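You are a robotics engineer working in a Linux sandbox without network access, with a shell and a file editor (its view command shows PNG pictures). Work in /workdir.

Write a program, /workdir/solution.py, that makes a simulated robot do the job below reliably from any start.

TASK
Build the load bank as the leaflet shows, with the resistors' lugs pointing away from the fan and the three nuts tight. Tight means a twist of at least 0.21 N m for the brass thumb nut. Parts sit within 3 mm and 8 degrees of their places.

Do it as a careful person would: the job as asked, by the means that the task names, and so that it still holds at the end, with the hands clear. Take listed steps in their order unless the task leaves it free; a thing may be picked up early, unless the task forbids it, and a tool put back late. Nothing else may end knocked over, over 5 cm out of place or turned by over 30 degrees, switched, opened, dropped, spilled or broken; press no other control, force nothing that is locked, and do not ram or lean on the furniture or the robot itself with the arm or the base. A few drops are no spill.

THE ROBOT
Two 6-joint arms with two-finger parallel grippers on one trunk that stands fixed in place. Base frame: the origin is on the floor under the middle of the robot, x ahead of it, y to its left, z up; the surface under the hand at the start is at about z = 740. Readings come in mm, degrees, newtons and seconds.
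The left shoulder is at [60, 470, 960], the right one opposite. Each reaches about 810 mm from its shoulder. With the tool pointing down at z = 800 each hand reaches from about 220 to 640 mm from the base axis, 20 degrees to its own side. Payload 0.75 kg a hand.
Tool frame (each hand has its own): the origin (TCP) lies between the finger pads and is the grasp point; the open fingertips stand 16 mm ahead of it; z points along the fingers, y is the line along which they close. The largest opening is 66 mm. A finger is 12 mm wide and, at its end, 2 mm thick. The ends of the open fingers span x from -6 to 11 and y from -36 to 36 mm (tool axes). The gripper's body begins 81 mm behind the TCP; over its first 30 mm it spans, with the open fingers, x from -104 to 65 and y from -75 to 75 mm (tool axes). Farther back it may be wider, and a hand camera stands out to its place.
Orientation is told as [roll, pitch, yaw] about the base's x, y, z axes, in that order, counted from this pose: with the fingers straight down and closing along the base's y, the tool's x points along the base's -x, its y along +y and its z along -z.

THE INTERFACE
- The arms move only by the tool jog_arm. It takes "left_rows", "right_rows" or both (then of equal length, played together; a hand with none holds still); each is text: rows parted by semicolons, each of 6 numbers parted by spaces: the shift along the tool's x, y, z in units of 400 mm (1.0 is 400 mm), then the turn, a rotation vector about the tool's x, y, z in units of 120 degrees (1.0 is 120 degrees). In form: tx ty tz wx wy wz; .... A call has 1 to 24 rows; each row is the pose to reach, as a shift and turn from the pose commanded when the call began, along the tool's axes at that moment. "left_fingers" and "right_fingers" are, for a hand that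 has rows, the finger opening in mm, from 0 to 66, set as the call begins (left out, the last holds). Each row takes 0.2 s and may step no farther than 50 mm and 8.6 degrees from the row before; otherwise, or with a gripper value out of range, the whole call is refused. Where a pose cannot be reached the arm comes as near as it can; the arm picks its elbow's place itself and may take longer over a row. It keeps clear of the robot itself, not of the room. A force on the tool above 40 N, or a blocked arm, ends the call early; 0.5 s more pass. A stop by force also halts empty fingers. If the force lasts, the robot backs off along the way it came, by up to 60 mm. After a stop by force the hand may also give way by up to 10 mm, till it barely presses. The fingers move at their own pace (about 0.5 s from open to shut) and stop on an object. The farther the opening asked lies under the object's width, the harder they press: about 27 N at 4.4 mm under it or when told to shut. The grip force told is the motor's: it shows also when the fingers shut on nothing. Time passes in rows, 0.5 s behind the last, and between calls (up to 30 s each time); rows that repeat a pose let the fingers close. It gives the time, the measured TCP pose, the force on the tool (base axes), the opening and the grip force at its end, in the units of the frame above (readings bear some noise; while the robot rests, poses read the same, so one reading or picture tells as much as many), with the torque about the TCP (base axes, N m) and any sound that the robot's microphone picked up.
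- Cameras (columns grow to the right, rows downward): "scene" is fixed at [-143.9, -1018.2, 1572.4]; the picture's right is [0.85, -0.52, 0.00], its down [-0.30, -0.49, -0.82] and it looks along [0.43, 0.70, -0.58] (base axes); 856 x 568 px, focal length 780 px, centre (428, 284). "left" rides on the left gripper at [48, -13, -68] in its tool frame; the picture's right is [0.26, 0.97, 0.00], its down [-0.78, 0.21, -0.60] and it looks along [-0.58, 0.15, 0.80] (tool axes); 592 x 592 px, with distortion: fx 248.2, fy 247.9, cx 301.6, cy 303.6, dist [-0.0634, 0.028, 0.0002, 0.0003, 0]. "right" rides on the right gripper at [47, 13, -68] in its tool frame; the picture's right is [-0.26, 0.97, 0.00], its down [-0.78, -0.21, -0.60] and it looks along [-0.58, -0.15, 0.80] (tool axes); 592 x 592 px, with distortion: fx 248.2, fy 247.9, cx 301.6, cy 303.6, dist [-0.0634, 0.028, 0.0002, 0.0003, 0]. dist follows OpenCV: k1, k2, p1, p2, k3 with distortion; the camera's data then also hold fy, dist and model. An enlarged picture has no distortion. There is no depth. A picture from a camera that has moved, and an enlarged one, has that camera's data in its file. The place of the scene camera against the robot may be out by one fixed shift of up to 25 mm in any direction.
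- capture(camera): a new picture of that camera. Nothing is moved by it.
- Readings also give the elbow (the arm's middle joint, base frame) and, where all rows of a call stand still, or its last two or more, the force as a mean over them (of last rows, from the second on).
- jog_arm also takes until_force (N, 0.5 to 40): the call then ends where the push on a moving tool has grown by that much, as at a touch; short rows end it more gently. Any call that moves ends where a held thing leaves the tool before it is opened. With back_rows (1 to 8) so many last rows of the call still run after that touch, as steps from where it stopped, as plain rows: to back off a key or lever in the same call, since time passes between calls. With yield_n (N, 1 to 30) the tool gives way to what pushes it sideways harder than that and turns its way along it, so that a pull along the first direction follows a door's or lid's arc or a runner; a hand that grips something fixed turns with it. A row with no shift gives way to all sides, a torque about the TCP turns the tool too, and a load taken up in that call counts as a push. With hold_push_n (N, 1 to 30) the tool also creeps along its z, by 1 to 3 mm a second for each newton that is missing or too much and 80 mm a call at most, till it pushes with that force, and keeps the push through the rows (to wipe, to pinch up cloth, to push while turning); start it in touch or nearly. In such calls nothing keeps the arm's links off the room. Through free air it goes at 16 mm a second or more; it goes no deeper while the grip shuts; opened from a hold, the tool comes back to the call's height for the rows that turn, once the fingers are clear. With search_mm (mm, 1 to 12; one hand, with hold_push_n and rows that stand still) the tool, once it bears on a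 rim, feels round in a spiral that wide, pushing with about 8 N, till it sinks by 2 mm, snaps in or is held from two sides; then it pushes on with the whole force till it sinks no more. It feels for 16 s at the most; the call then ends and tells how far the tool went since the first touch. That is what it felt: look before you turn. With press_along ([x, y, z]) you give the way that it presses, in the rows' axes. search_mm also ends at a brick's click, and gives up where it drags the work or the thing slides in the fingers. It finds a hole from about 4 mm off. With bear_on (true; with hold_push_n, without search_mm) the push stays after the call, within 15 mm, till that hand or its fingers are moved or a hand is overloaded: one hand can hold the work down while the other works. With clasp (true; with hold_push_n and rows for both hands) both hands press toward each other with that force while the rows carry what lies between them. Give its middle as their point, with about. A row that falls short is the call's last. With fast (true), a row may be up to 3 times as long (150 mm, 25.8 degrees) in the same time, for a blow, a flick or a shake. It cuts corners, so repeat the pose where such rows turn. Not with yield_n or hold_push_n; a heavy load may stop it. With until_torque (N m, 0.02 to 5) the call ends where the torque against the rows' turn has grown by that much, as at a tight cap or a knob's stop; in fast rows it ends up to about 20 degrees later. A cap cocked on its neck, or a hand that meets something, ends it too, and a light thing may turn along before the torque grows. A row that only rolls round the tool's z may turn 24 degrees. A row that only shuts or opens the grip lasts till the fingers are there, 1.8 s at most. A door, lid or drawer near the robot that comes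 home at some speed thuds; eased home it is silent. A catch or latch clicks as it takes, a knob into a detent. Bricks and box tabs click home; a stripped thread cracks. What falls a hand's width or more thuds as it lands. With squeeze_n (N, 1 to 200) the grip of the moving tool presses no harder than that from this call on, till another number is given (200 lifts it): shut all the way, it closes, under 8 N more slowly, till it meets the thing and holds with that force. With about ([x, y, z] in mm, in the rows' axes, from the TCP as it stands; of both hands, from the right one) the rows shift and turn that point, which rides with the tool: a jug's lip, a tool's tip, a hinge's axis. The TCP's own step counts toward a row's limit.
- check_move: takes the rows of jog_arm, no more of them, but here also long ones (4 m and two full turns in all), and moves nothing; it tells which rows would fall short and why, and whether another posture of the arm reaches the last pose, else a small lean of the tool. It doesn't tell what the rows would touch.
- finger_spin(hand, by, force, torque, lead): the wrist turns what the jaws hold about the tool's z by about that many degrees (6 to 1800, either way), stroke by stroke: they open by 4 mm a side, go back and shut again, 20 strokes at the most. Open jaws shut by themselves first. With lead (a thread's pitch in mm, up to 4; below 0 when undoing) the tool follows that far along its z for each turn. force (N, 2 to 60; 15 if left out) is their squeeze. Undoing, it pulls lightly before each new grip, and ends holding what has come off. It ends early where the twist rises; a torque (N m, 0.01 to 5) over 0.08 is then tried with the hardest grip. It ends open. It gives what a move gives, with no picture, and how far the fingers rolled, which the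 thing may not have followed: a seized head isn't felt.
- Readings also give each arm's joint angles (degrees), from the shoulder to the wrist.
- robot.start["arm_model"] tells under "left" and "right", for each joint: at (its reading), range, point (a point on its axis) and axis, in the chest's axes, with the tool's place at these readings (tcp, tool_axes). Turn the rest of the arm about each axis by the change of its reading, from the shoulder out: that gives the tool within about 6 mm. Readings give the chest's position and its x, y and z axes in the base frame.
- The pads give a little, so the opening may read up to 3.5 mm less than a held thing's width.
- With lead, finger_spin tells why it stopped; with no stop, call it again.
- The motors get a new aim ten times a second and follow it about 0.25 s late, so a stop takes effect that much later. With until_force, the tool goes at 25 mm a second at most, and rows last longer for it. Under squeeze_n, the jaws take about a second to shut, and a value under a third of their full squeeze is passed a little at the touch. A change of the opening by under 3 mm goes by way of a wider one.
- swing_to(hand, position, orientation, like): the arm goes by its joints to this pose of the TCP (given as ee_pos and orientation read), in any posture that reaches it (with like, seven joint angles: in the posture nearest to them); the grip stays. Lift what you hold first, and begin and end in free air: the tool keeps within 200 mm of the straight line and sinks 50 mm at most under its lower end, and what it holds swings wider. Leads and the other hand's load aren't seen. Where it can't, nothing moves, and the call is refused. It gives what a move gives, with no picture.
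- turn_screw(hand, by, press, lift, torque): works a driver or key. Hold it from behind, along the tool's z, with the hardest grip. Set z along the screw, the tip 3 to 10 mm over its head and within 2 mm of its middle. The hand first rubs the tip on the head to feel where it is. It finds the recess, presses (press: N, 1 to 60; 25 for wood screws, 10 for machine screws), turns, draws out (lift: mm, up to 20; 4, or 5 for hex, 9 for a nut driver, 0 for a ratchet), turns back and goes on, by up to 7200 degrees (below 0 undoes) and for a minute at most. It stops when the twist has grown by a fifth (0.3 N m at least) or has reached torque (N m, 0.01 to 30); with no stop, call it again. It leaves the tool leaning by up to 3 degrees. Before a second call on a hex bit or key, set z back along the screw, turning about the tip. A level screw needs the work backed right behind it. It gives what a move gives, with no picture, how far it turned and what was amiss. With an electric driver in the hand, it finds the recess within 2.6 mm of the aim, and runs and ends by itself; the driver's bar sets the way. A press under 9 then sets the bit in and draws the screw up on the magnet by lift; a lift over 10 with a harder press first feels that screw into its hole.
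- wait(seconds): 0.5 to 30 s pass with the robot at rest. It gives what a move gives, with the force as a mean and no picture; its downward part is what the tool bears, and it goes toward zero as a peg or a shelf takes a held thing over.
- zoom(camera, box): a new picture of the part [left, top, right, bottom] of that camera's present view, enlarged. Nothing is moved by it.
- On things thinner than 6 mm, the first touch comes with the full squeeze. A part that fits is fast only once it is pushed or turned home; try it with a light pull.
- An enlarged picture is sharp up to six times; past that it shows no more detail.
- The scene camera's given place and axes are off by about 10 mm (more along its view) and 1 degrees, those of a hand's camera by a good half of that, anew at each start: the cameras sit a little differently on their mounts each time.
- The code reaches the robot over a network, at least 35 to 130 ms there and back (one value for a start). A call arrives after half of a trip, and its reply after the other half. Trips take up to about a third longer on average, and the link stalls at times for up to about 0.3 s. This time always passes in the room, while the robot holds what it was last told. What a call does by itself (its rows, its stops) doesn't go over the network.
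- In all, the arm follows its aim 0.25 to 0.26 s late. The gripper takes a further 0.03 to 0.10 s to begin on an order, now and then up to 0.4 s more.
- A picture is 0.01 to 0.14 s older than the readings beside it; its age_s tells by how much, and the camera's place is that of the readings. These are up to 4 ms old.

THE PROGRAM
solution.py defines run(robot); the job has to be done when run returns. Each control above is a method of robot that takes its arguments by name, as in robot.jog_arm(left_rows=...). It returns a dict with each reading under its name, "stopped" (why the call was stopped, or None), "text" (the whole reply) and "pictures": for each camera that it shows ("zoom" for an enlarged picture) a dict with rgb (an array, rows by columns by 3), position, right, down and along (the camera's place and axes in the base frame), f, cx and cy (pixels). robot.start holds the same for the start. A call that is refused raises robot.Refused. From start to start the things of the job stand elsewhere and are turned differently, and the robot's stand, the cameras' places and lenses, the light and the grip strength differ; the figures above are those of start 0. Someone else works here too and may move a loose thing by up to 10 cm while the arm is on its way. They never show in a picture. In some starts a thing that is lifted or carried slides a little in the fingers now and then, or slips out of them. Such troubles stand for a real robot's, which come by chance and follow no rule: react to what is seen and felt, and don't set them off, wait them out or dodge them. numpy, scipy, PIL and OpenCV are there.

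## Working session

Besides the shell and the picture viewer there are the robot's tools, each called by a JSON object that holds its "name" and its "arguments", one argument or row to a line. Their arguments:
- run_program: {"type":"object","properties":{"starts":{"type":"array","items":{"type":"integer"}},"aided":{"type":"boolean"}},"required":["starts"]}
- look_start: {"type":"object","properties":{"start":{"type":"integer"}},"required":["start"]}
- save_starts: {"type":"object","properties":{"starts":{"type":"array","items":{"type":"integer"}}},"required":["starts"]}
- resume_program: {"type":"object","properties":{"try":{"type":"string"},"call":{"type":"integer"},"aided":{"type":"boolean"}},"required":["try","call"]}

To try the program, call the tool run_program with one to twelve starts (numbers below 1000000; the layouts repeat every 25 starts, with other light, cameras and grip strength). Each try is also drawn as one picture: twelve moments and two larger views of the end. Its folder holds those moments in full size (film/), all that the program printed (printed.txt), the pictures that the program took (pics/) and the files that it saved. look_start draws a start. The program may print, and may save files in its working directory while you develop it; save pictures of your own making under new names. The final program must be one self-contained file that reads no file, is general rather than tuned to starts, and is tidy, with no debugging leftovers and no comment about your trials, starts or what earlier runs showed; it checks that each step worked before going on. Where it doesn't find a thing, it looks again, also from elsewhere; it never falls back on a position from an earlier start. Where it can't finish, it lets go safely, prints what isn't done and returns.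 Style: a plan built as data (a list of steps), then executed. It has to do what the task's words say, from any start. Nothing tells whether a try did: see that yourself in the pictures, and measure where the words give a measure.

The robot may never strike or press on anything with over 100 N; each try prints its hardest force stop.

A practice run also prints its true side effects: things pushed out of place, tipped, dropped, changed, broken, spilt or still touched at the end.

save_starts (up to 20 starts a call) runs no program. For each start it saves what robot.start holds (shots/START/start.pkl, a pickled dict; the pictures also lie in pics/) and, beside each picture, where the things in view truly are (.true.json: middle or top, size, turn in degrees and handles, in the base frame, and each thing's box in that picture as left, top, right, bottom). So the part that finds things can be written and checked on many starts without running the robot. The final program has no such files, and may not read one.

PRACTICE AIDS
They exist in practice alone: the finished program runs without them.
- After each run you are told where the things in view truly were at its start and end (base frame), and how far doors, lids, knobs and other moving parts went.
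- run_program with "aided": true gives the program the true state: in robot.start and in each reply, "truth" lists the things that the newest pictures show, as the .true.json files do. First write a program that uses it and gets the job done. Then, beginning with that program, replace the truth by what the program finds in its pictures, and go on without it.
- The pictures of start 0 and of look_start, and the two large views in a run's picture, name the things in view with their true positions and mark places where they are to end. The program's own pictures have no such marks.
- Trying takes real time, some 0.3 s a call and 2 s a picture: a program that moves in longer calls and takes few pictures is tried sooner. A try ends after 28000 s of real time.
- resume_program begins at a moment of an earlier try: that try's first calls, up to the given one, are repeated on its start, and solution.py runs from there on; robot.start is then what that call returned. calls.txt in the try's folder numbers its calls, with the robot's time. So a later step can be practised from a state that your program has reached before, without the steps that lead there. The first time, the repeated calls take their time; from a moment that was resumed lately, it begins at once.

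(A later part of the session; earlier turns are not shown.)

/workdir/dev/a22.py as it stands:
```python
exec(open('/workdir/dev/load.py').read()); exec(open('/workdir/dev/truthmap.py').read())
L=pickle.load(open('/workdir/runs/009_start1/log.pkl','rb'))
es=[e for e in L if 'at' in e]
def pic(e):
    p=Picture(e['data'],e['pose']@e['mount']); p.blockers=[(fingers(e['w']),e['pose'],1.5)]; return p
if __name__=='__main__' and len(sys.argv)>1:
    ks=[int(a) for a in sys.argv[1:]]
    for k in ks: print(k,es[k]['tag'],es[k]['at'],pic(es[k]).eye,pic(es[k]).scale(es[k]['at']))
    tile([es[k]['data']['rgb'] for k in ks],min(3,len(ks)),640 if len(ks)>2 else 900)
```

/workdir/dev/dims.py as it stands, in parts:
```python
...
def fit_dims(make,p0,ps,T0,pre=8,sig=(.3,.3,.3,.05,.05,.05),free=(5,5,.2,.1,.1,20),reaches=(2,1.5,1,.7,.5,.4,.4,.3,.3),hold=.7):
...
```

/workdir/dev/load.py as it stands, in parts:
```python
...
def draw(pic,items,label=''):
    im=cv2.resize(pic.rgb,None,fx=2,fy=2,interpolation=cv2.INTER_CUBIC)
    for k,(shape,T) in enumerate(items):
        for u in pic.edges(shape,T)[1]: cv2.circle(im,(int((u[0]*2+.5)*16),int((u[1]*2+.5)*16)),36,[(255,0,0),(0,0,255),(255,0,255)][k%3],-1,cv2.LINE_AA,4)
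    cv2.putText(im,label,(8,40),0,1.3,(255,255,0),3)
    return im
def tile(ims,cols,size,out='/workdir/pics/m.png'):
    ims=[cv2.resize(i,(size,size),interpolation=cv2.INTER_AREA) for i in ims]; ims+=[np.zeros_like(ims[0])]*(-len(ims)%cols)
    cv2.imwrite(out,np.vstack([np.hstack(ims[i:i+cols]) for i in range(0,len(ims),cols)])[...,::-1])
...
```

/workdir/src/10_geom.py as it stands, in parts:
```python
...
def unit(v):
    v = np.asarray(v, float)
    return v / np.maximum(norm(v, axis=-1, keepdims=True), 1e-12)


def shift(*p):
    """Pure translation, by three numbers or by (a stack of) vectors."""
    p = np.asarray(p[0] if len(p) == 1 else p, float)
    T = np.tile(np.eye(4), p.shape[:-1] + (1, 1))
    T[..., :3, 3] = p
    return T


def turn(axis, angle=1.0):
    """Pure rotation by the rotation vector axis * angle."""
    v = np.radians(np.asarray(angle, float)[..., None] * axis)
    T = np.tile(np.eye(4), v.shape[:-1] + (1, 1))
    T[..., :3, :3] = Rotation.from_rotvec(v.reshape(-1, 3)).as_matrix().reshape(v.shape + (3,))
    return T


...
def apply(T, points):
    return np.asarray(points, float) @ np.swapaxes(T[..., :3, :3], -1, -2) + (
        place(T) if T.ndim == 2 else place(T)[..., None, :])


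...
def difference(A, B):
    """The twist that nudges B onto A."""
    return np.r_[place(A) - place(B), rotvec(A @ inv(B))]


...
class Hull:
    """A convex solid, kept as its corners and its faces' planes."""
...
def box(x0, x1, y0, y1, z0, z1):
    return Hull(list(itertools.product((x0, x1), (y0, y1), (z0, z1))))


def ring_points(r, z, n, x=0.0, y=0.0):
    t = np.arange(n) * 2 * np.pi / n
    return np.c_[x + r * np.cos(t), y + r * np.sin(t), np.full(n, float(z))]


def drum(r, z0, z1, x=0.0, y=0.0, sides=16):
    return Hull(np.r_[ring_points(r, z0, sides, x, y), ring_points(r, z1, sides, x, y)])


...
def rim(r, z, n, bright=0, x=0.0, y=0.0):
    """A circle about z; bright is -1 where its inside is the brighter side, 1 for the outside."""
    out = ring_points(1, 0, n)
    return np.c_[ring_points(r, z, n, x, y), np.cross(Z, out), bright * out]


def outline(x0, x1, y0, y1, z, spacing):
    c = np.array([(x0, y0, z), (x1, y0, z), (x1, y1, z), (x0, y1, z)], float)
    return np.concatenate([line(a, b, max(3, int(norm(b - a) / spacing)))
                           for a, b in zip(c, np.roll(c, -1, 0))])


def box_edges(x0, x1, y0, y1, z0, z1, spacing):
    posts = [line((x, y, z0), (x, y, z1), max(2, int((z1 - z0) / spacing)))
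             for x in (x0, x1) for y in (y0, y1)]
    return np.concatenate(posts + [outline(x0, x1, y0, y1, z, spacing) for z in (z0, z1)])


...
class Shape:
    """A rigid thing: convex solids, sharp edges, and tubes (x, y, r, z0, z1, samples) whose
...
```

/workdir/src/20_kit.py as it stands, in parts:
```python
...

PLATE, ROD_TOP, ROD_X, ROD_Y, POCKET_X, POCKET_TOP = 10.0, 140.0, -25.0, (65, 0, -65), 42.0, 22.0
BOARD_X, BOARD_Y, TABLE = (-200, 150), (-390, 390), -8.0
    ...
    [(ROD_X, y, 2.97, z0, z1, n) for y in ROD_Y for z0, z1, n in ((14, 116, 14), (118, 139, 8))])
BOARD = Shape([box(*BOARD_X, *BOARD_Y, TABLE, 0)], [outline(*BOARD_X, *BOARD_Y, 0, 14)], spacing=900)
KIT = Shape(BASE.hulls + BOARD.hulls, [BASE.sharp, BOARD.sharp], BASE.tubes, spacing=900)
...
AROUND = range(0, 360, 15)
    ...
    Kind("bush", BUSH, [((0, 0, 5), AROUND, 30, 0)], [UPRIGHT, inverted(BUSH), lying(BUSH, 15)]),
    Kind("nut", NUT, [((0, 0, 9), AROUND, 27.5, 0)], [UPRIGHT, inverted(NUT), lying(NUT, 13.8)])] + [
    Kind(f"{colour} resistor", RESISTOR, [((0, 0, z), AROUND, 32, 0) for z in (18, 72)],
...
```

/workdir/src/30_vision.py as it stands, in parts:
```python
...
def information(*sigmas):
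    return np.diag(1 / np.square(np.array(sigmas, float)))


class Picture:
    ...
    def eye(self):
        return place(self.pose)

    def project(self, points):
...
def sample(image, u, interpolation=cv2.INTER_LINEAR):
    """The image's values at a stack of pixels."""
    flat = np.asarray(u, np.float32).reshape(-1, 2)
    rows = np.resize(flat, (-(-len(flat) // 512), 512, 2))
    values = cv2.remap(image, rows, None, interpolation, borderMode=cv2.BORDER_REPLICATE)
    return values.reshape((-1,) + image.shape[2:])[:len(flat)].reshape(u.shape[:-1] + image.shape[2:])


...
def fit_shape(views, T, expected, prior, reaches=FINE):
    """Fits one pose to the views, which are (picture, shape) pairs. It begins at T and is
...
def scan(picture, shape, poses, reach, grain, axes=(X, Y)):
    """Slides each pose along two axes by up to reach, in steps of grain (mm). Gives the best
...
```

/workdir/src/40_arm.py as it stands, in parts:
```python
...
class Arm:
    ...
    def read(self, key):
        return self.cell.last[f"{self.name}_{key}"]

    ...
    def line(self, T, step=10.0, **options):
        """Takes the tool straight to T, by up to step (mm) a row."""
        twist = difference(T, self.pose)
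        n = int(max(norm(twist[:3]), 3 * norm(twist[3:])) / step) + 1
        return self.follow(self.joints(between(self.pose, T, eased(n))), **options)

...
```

View /workdir/pics/m.png

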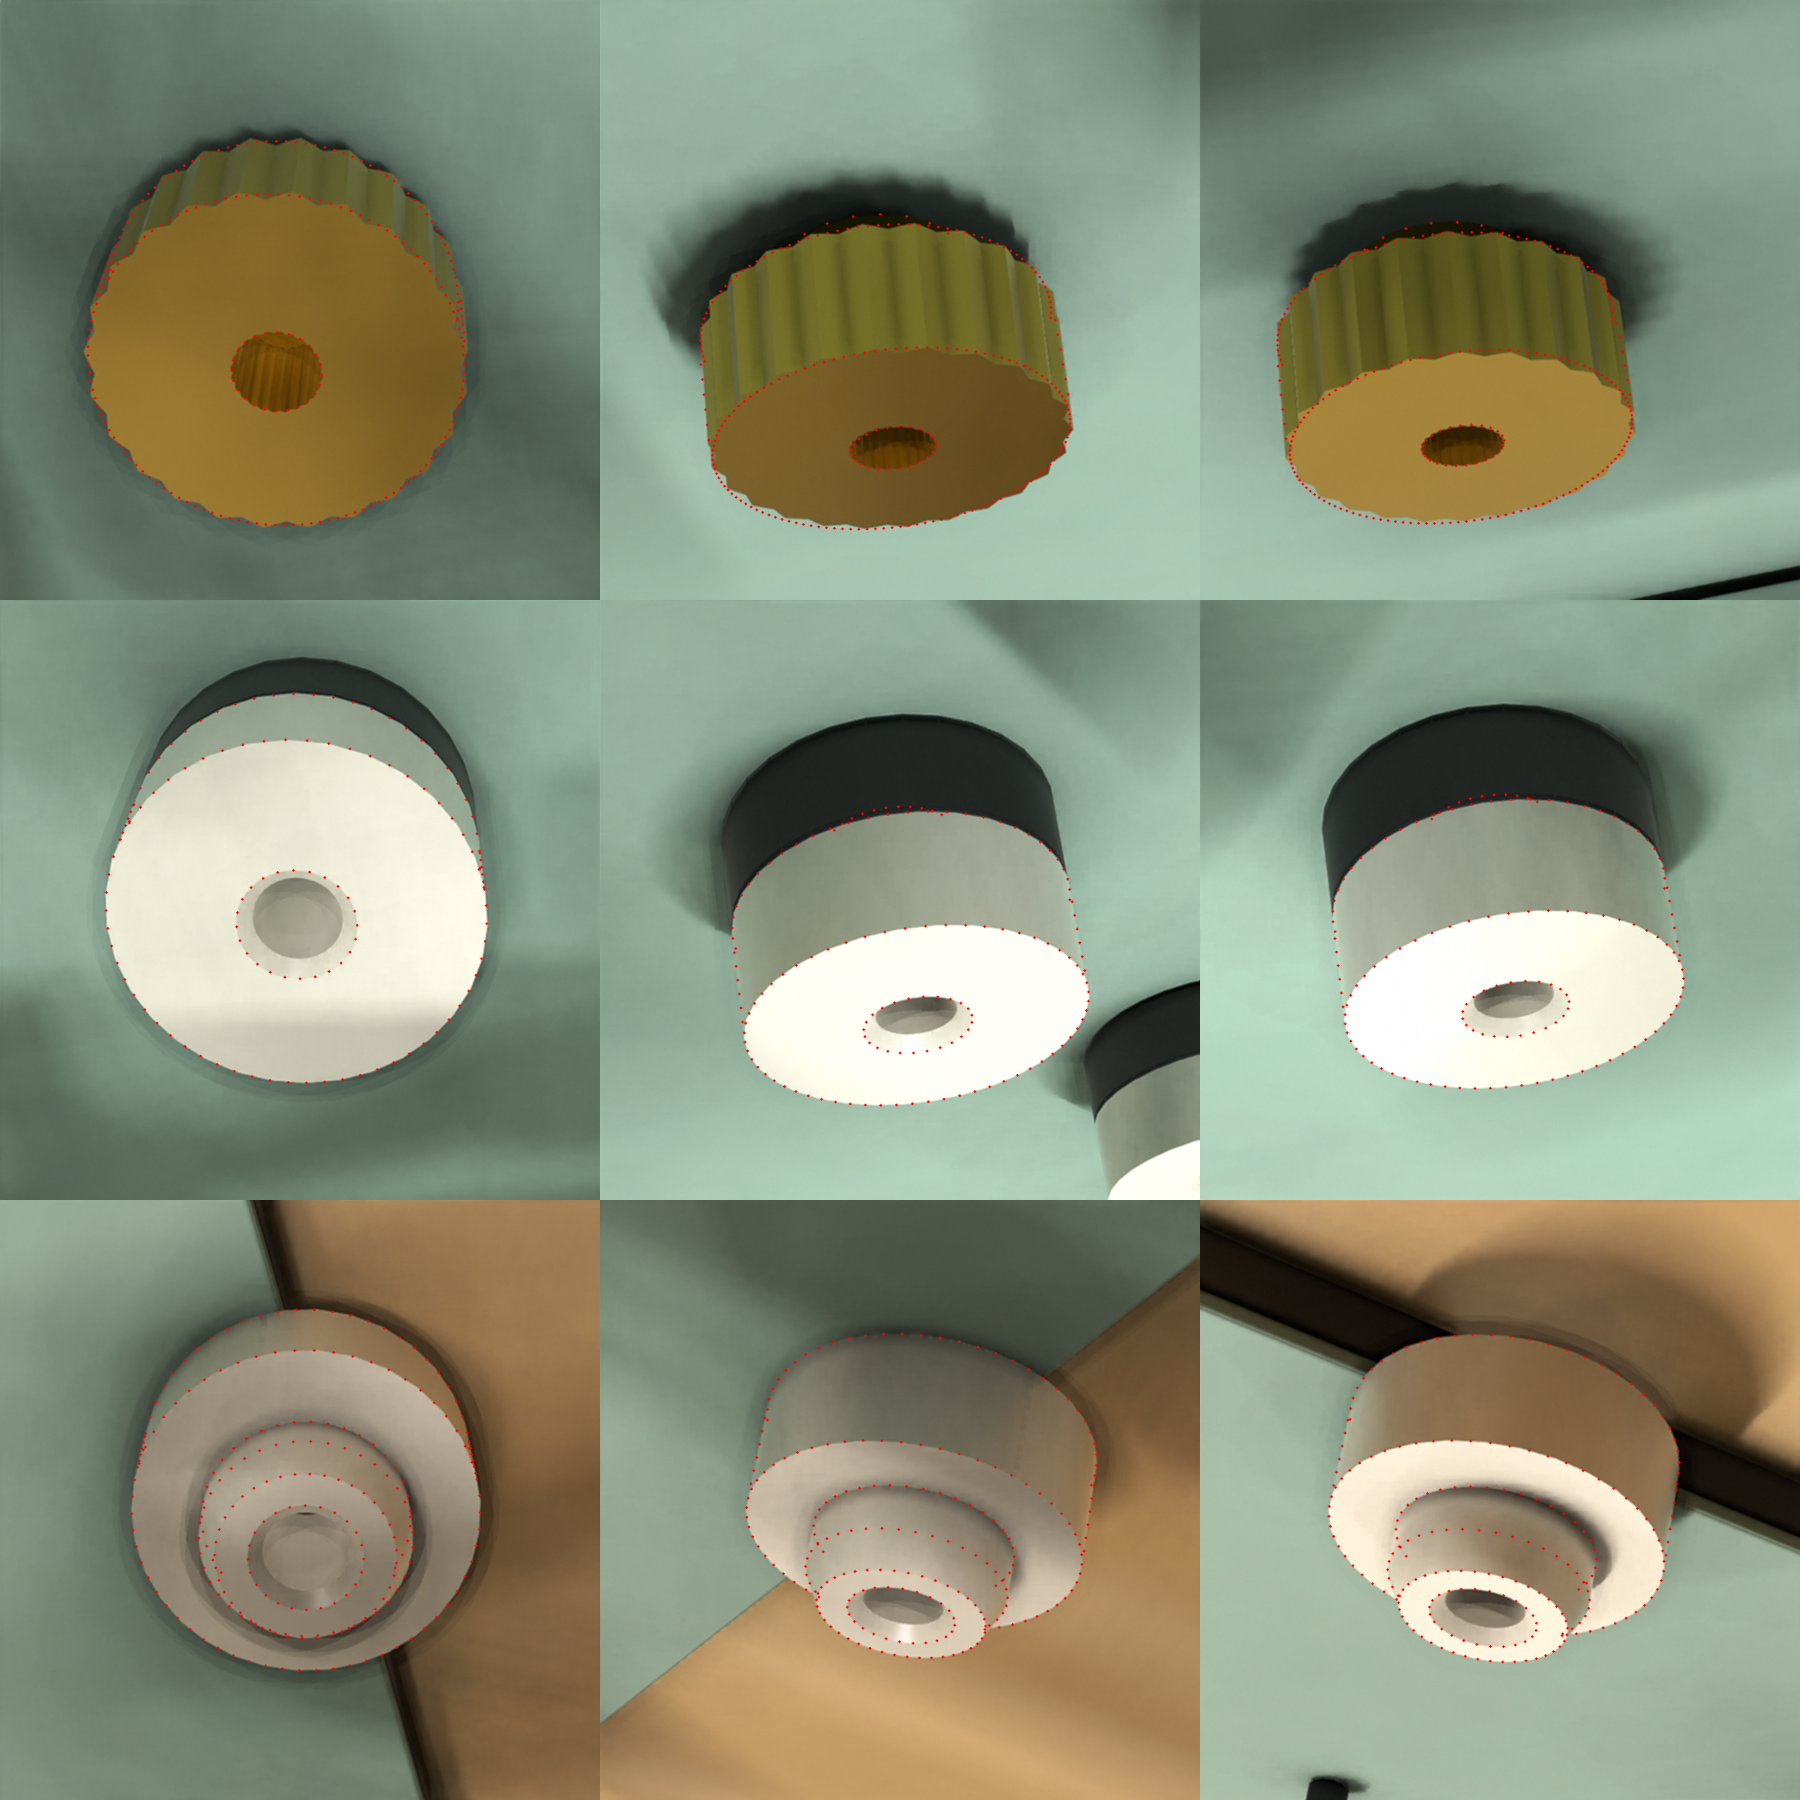

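```bash
cd /workdir; cat > dev/a24.py <<'E'
exec(open('/workdir/dev/dims.py').read())
kw=dict(pre=0,sig=(.5,.5,.5,.1,.1,.1),free=(.1,.1,.1,.1,.1,.1),reaches=(1,.7,.5,.4,.4,.3,.3))
def pocket(x0,x1,y,H,i0,i1,iy):
    P=[box(x0,x1,s*(iy+1),s*y,10,H) for s in(-1,1)]+[box(x0,i0-1,-y,y,10,H),box(i1+1,x1,-y,y,10,H)]
    o=lambda x0,x1,y,z:np.concatenate([line(a,b,14) for a,b in(((x0,-y,z),(x1,-y,z)),((x1,-y,z),(x1,y,z)),((x1,y,z),(x0,y,z)),((x0,y,z),(x0,-y,z)))])
    return Shape(P+[box(-65,65,-105,105,0,10)],[o(x0,x1,y,10),o(x0,x1,y,H),o(i0,i1,iy,10),outline(-64.6,64.6,-104.5,104.5,10,6)])
ps=[pic(es[k]) for k in(12,13,14)]
S,Ts=fit_dims(pocket,dict(x0=24.6,x1=59.4,y=35.4,H=22,i0=29,i1=55,iy=30.5),ps,np.eye(4),**kw)
ims=[draw(p,[(S,T)]) for p,T in zip(ps,Ts)]
ps=[pic(es[k]) for k in(15,16)]
def rod(r,rt,H,c):
    return Shape([drum(rt,100,H,-25,-65)],[rim(rt,H,24,x=-25,y=-65),rim(r,H-c,24,x=-25,y=-65)],[(-25,-65,r,120,138,20)])
S,Ts=fit_dims(rod,dict(r=3,rt=2,H=140,c=1),ps,np.eye(4),**kw)
ims+=[draw(p,[(S,T)]) for p,T in zip(ps,Ts)]
p=ps[1]; e=p.eye-(-25,-65,0); d=unit(e*(1,1,0)); zs=np.arange(115,142,.05)
v=sample(p.lab,p.project(apply(Ts[1],np.array([-25,-65,0])+3*d+np.outer(zs,Z))))[:,0]
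from scipy.signal import find_peaks
print(zs[find_peaks(-v,prominence=4)[0]])
tile(ims,3,650)
E
python3 dev/a24.py
```

```text
x0=23.71(0.09) x1=58.73(0.08) y=35.07(0.05) H=23.82(0.06) i0=29.00(0.70) i1=54.26(0.07) iy=30.58(0.06) | q 0.94 [0.   0.01 0.02] [-0.06  0.01 -0.02]
[[-0.27 -0.46  0.08  0.02  0.02  0.03]
 [ 0.28  0.07  0.05  0.02  0.01 -0.03]
 [ 0.01  0.61  0.42 -0.1  -0.02 -0.02]]
r=2.96(0.03) rt=1.97(0.04) H=140.51(0.46) c=1.48(0.08) | q 0.90 [0.01 0.01 0.01] [-0.02  0.03  0.  ]
[[ 0.18  0.11  0.15 -0.01  0.02  0.01]
 [-0.    0.2   0.11 -0.01  0.01 -0.  ]]
[122.   122.9  123.95 124.95 125.95 126.95 127.95 128.95 129.95 130.95 131.95 132.95 133.9  134.95 135.95 136.9  137.9  138.9 ]
```

View /workdir/pics/m.png

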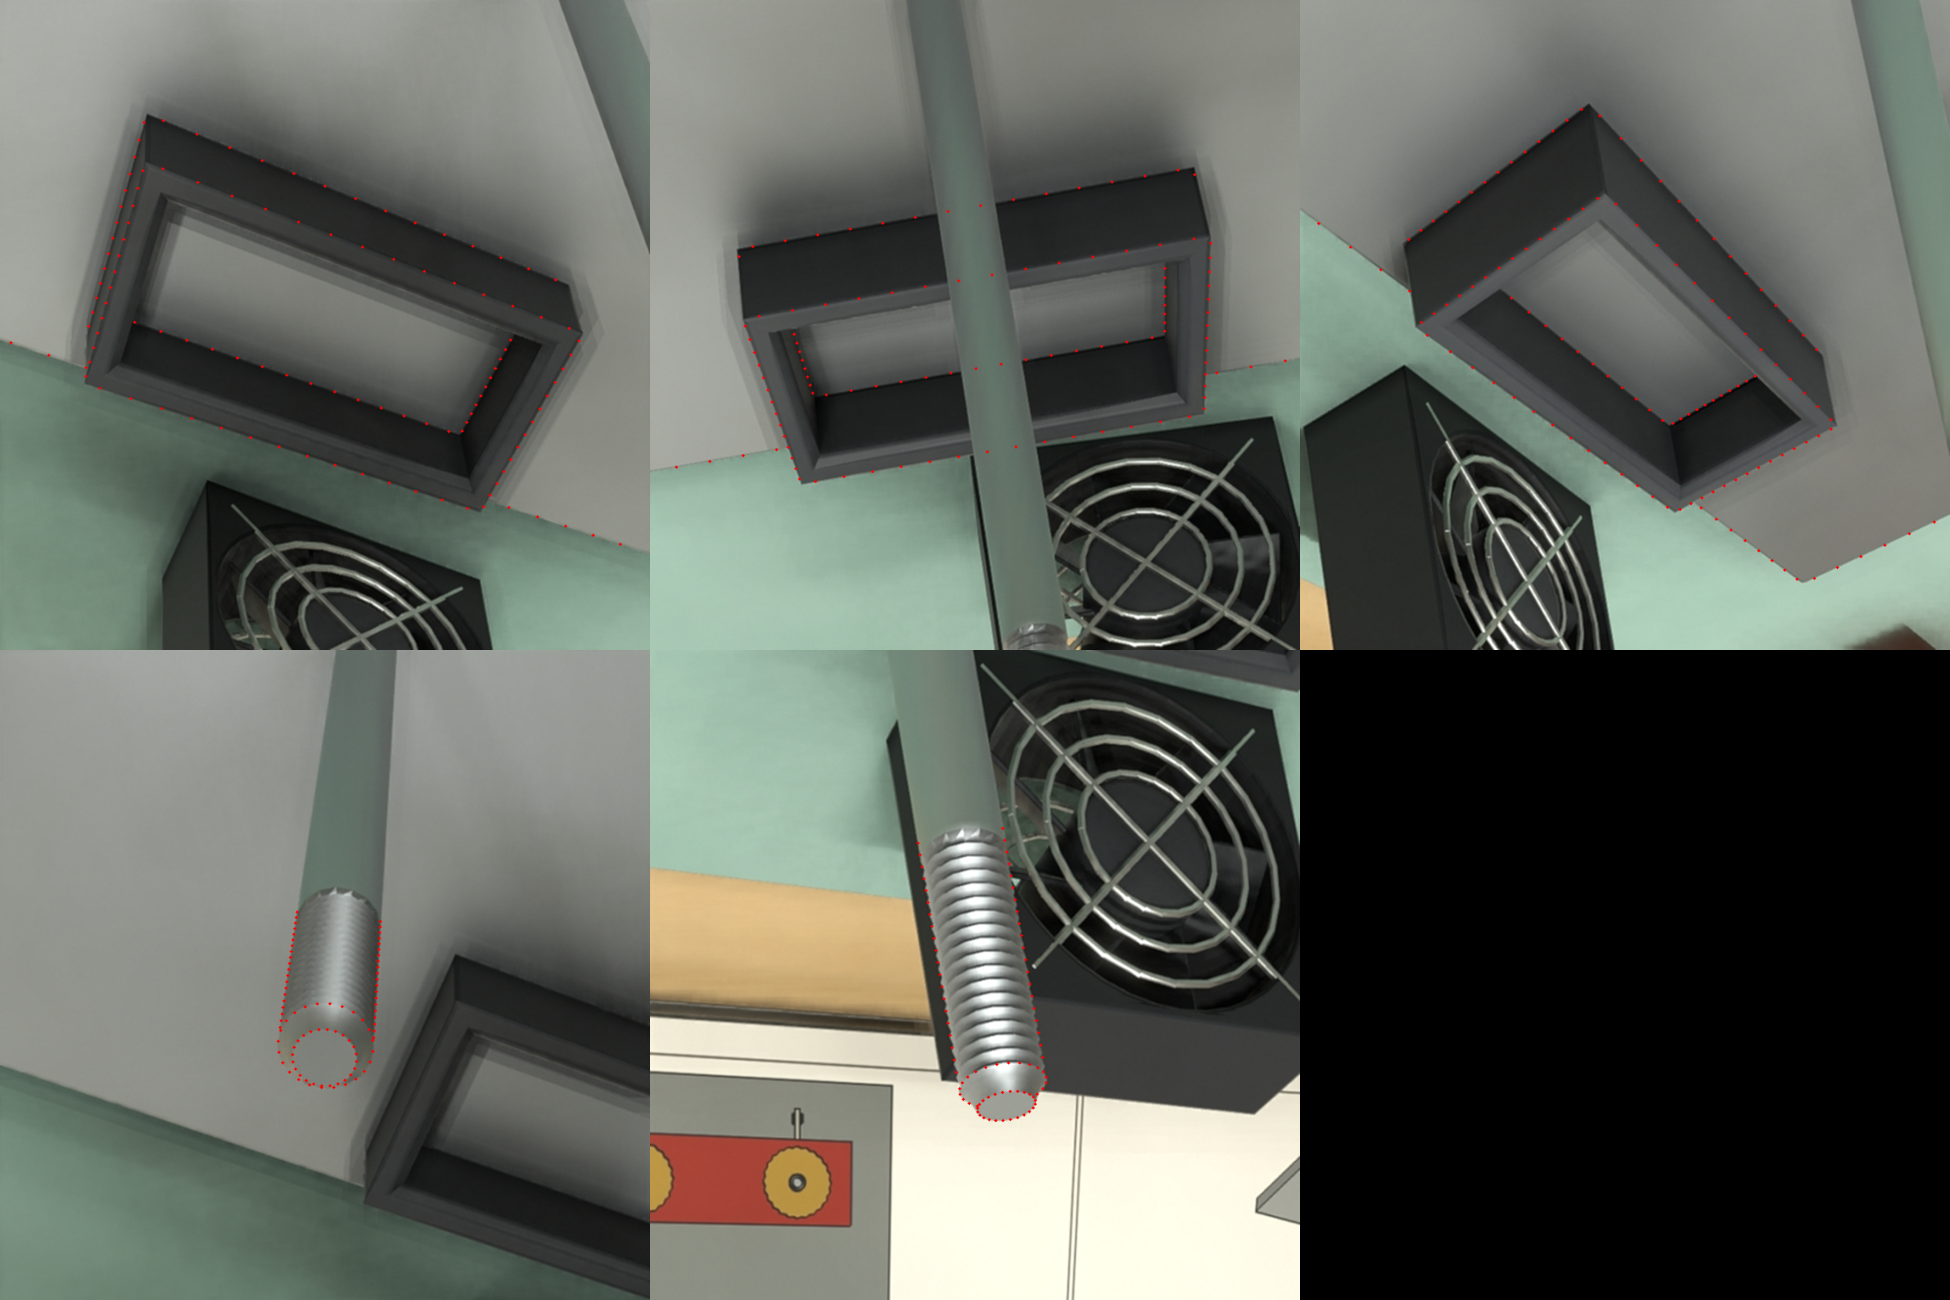

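```bash
cd /workdir; python3 - <<'E'
s=open('src/20_kit.py').read()
a=s.index("PLATE, ROD_TOP"); b=s.index("BOARD = Shape")
s=s[:a]+'''PLATE, ROD_TOP, ROD_X, ROD_Y, POCKET_X, POCKET_TOP = 10.0, 140.0, -25.0, (65, 0, -65), 41.1, 23.9
BOARD_X, BOARD_Y, TABLE = (-200, 150), (-390, 390), -8.0
FLANGE, BUSH_HEIGHT, TUBE_HEIGHT, BAR_HEIGHT, NUT_HEIGHT, HUB = 10.0, 17.0, 90.0, 6.0, 15.0, 5.1
LUG_Z, LUG_SCREW = (9.8, 80.2), 24.5

BUSH = Shape(
    [drum(15, 0, FLANGE, sides=24),
     Hull(np.r_[ring_points(9, FLANGE, 16), ring_points(9, 14, 16), ring_points(7.5, BUSH_HEIGHT, 16)])],
    [rim(15, 0, 48), rim(15, FLANGE, 48), rim(9, FLANGE, 16), rim(7.5, BUSH_HEIGHT, 20),
     rim(4.8, 0, 14), rim(4.8, BUSH_HEIGHT, 10)],
    [(0, 0, 15, 1, FLANGE - 1, 4), (0, 0, 9, FLANGE + 1, 14, 2)])
NUT = Shape(
    [drum(13.7, HUB, NUT_HEIGHT, sides=24), drum(7.9, 0, HUB)],
    [rim(13.65, HUB, 61), rim(13.65, NUT_HEIGHT, 61), rim(3.26, NUT_HEIGHT, 24),
     rim(7.9, 0, 20), rim(3.26, 0, 16)],
    [(0, 0, 13.85, HUB + 1, NUT_HEIGHT - 1, 5)])
RESISTOR = Shape(
    [drum(16, 0, TUBE_HEIGHT, sides=24)] + [box(16, 29, -1, 1, z - 3.9, z + 3.9) for z in LUG_Z],
    [rim(16, z, 44, -1) for z in (0, TUBE_HEIGHT)] + [rim(9.6, z, 24, 1) for z in (0, TUBE_HEIGHT)]
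    + [rim(16.1, z, 24) for z in (2.8, TUBE_HEIGHT - 2.8)]
    + [rim(16.6, z + side * 4.05, 24) for z in LUG_Z for side in (-1, 1)]
    + [box_edges(17.5, 29, -1, 1, z - 3.9, z + 3.9, 3.5) for z in LUG_Z],
    [(0, 0, 16.2, 15, 75, 14)], spacing=8)
FAN = Shape([box(-12.5, 12.5, -30, 30, 0, 60)], [box_edges(-12.5, 12.5, -30, 30, 0, 60, 3)])
BAR = Shape(
    [box(-17, 17, -88, 88, 0, BAR_HEIGHT)],
    [box_edges(-17, 17, -88, 88, 0, BAR_HEIGHT, 5)] + [rim(4, BAR_HEIGHT, 20, y=y) for y in ROD_Y])

POCKET = [box(23.6, 58.6, s * 30.6, s * 35.1, PLATE, POCKET_TOP) for s in (-1, 1)] + [
    box(x, x + 4.4, -35.1, 35.1, PLATE, POCKET_TOP) for x in (23.6, 54.2)]
BASE = Shape(
    [box(-65, 65, -105, 105, 0, PLATE)] + POCKET
    + [Hull(np.r_[ring_points(3, PLATE, 8, ROD_X, y), ring_points(3, ROD_TOP - 1.5, 8, ROD_X, y),
                  ring_points(2, ROD_TOP, 8, ROD_X, y)]) for y in ROD_Y],
    [outline(-64.6, 64.6, -104.5, 104.5, PLATE, 6), outline(28, 54.2, -30.6, 30.6, PLATE, 8)]
    + [outline(23.6, 58.6, -35.1, 35.1, z, 6) for z in (PLATE, POCKET_TOP)]
    + [rim(2, ROD_TOP, 10, x=ROD_X, y=y) for y in ROD_Y],
    [(ROD_X, y, r, z0, z1, n) for y in ROD_Y for r, z0, z1, n in ((3, 14, 118, 14), (2.9, 121, 138, 8))])
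'''+s[b:]
s=s.replace('[((0, 0, 9), AROUND, 27.5, 0)]','[((0, 0, 8.5), AROUND, 27.5, 0)]')
open('src/20_kit.py','w').write(s)
E
cat > dev/a26.py <<'E'
exec(open('/workdir/dev/dims.py').read())
ims=[]
for k in(3,4,5):
    p=pic(es[k]); T=shift(37,-317,0)@turn(Z,50); best=None
    for sc,T1 in scan(p,RESISTOR,[shift(0,0,z)@T for z in(-4,0,4,8)],10,1)[:4]:
        f=fit_shape([(p,RESISTOR)],T1,T1,information(10,10,4,1.5,1.5,10)); print(k,'%.2f %.2f'%(sc,f.quality),difference(f.pose,T))
        if best is None or f.quality>best.quality: best=f
    ims.append(draw(p,[(RESISTOR,best.pose)]))
tile(ims,3,650)
E
python3 dev/a26.py
```

```text
3 0.77 0.54 [-0.76  0.38  6.56  0.06 -1.11 -0.11]
3 0.75 0.66 [-2.63  0.72  6.    0.33  0.57 -0.14]
3 0.64 0.56 [-0.7   0.34  6.46  0.03 -1.11 -0.2 ]
3 0.58 0.57 [-0.7   0.18  5.73 -0.02 -0.65  3.33]
4 0.76 0.74 [ 0.32 -0.75  2.19  0.06  0.22 -0.  ]
4 0.65 0.74 [ 0.31 -0.76  2.2   0.06  0.21 -0.  ]
4 0.52 0.51 [ 1.47  0.82 -0.11  1.24 -0.68 -0.  ]
4 0.49 0.38 [-1.52 -3.1   5.99 -0.58  0.55  0.01]
5 0.80 0.72 [-2.35  1.77  0.93  0.9   0.16  0.04]
5 0.62 0.41 [ 2.32 -5.24 -1.16 -0.9  -1.05  1.69]
5 0.59 0.72 [-2.35  1.77  0.94  0.89  0.16  0.04]
5 0.42 0.31 [-1.91  1.26  8.83  0.89 -0.16  2.11]
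```

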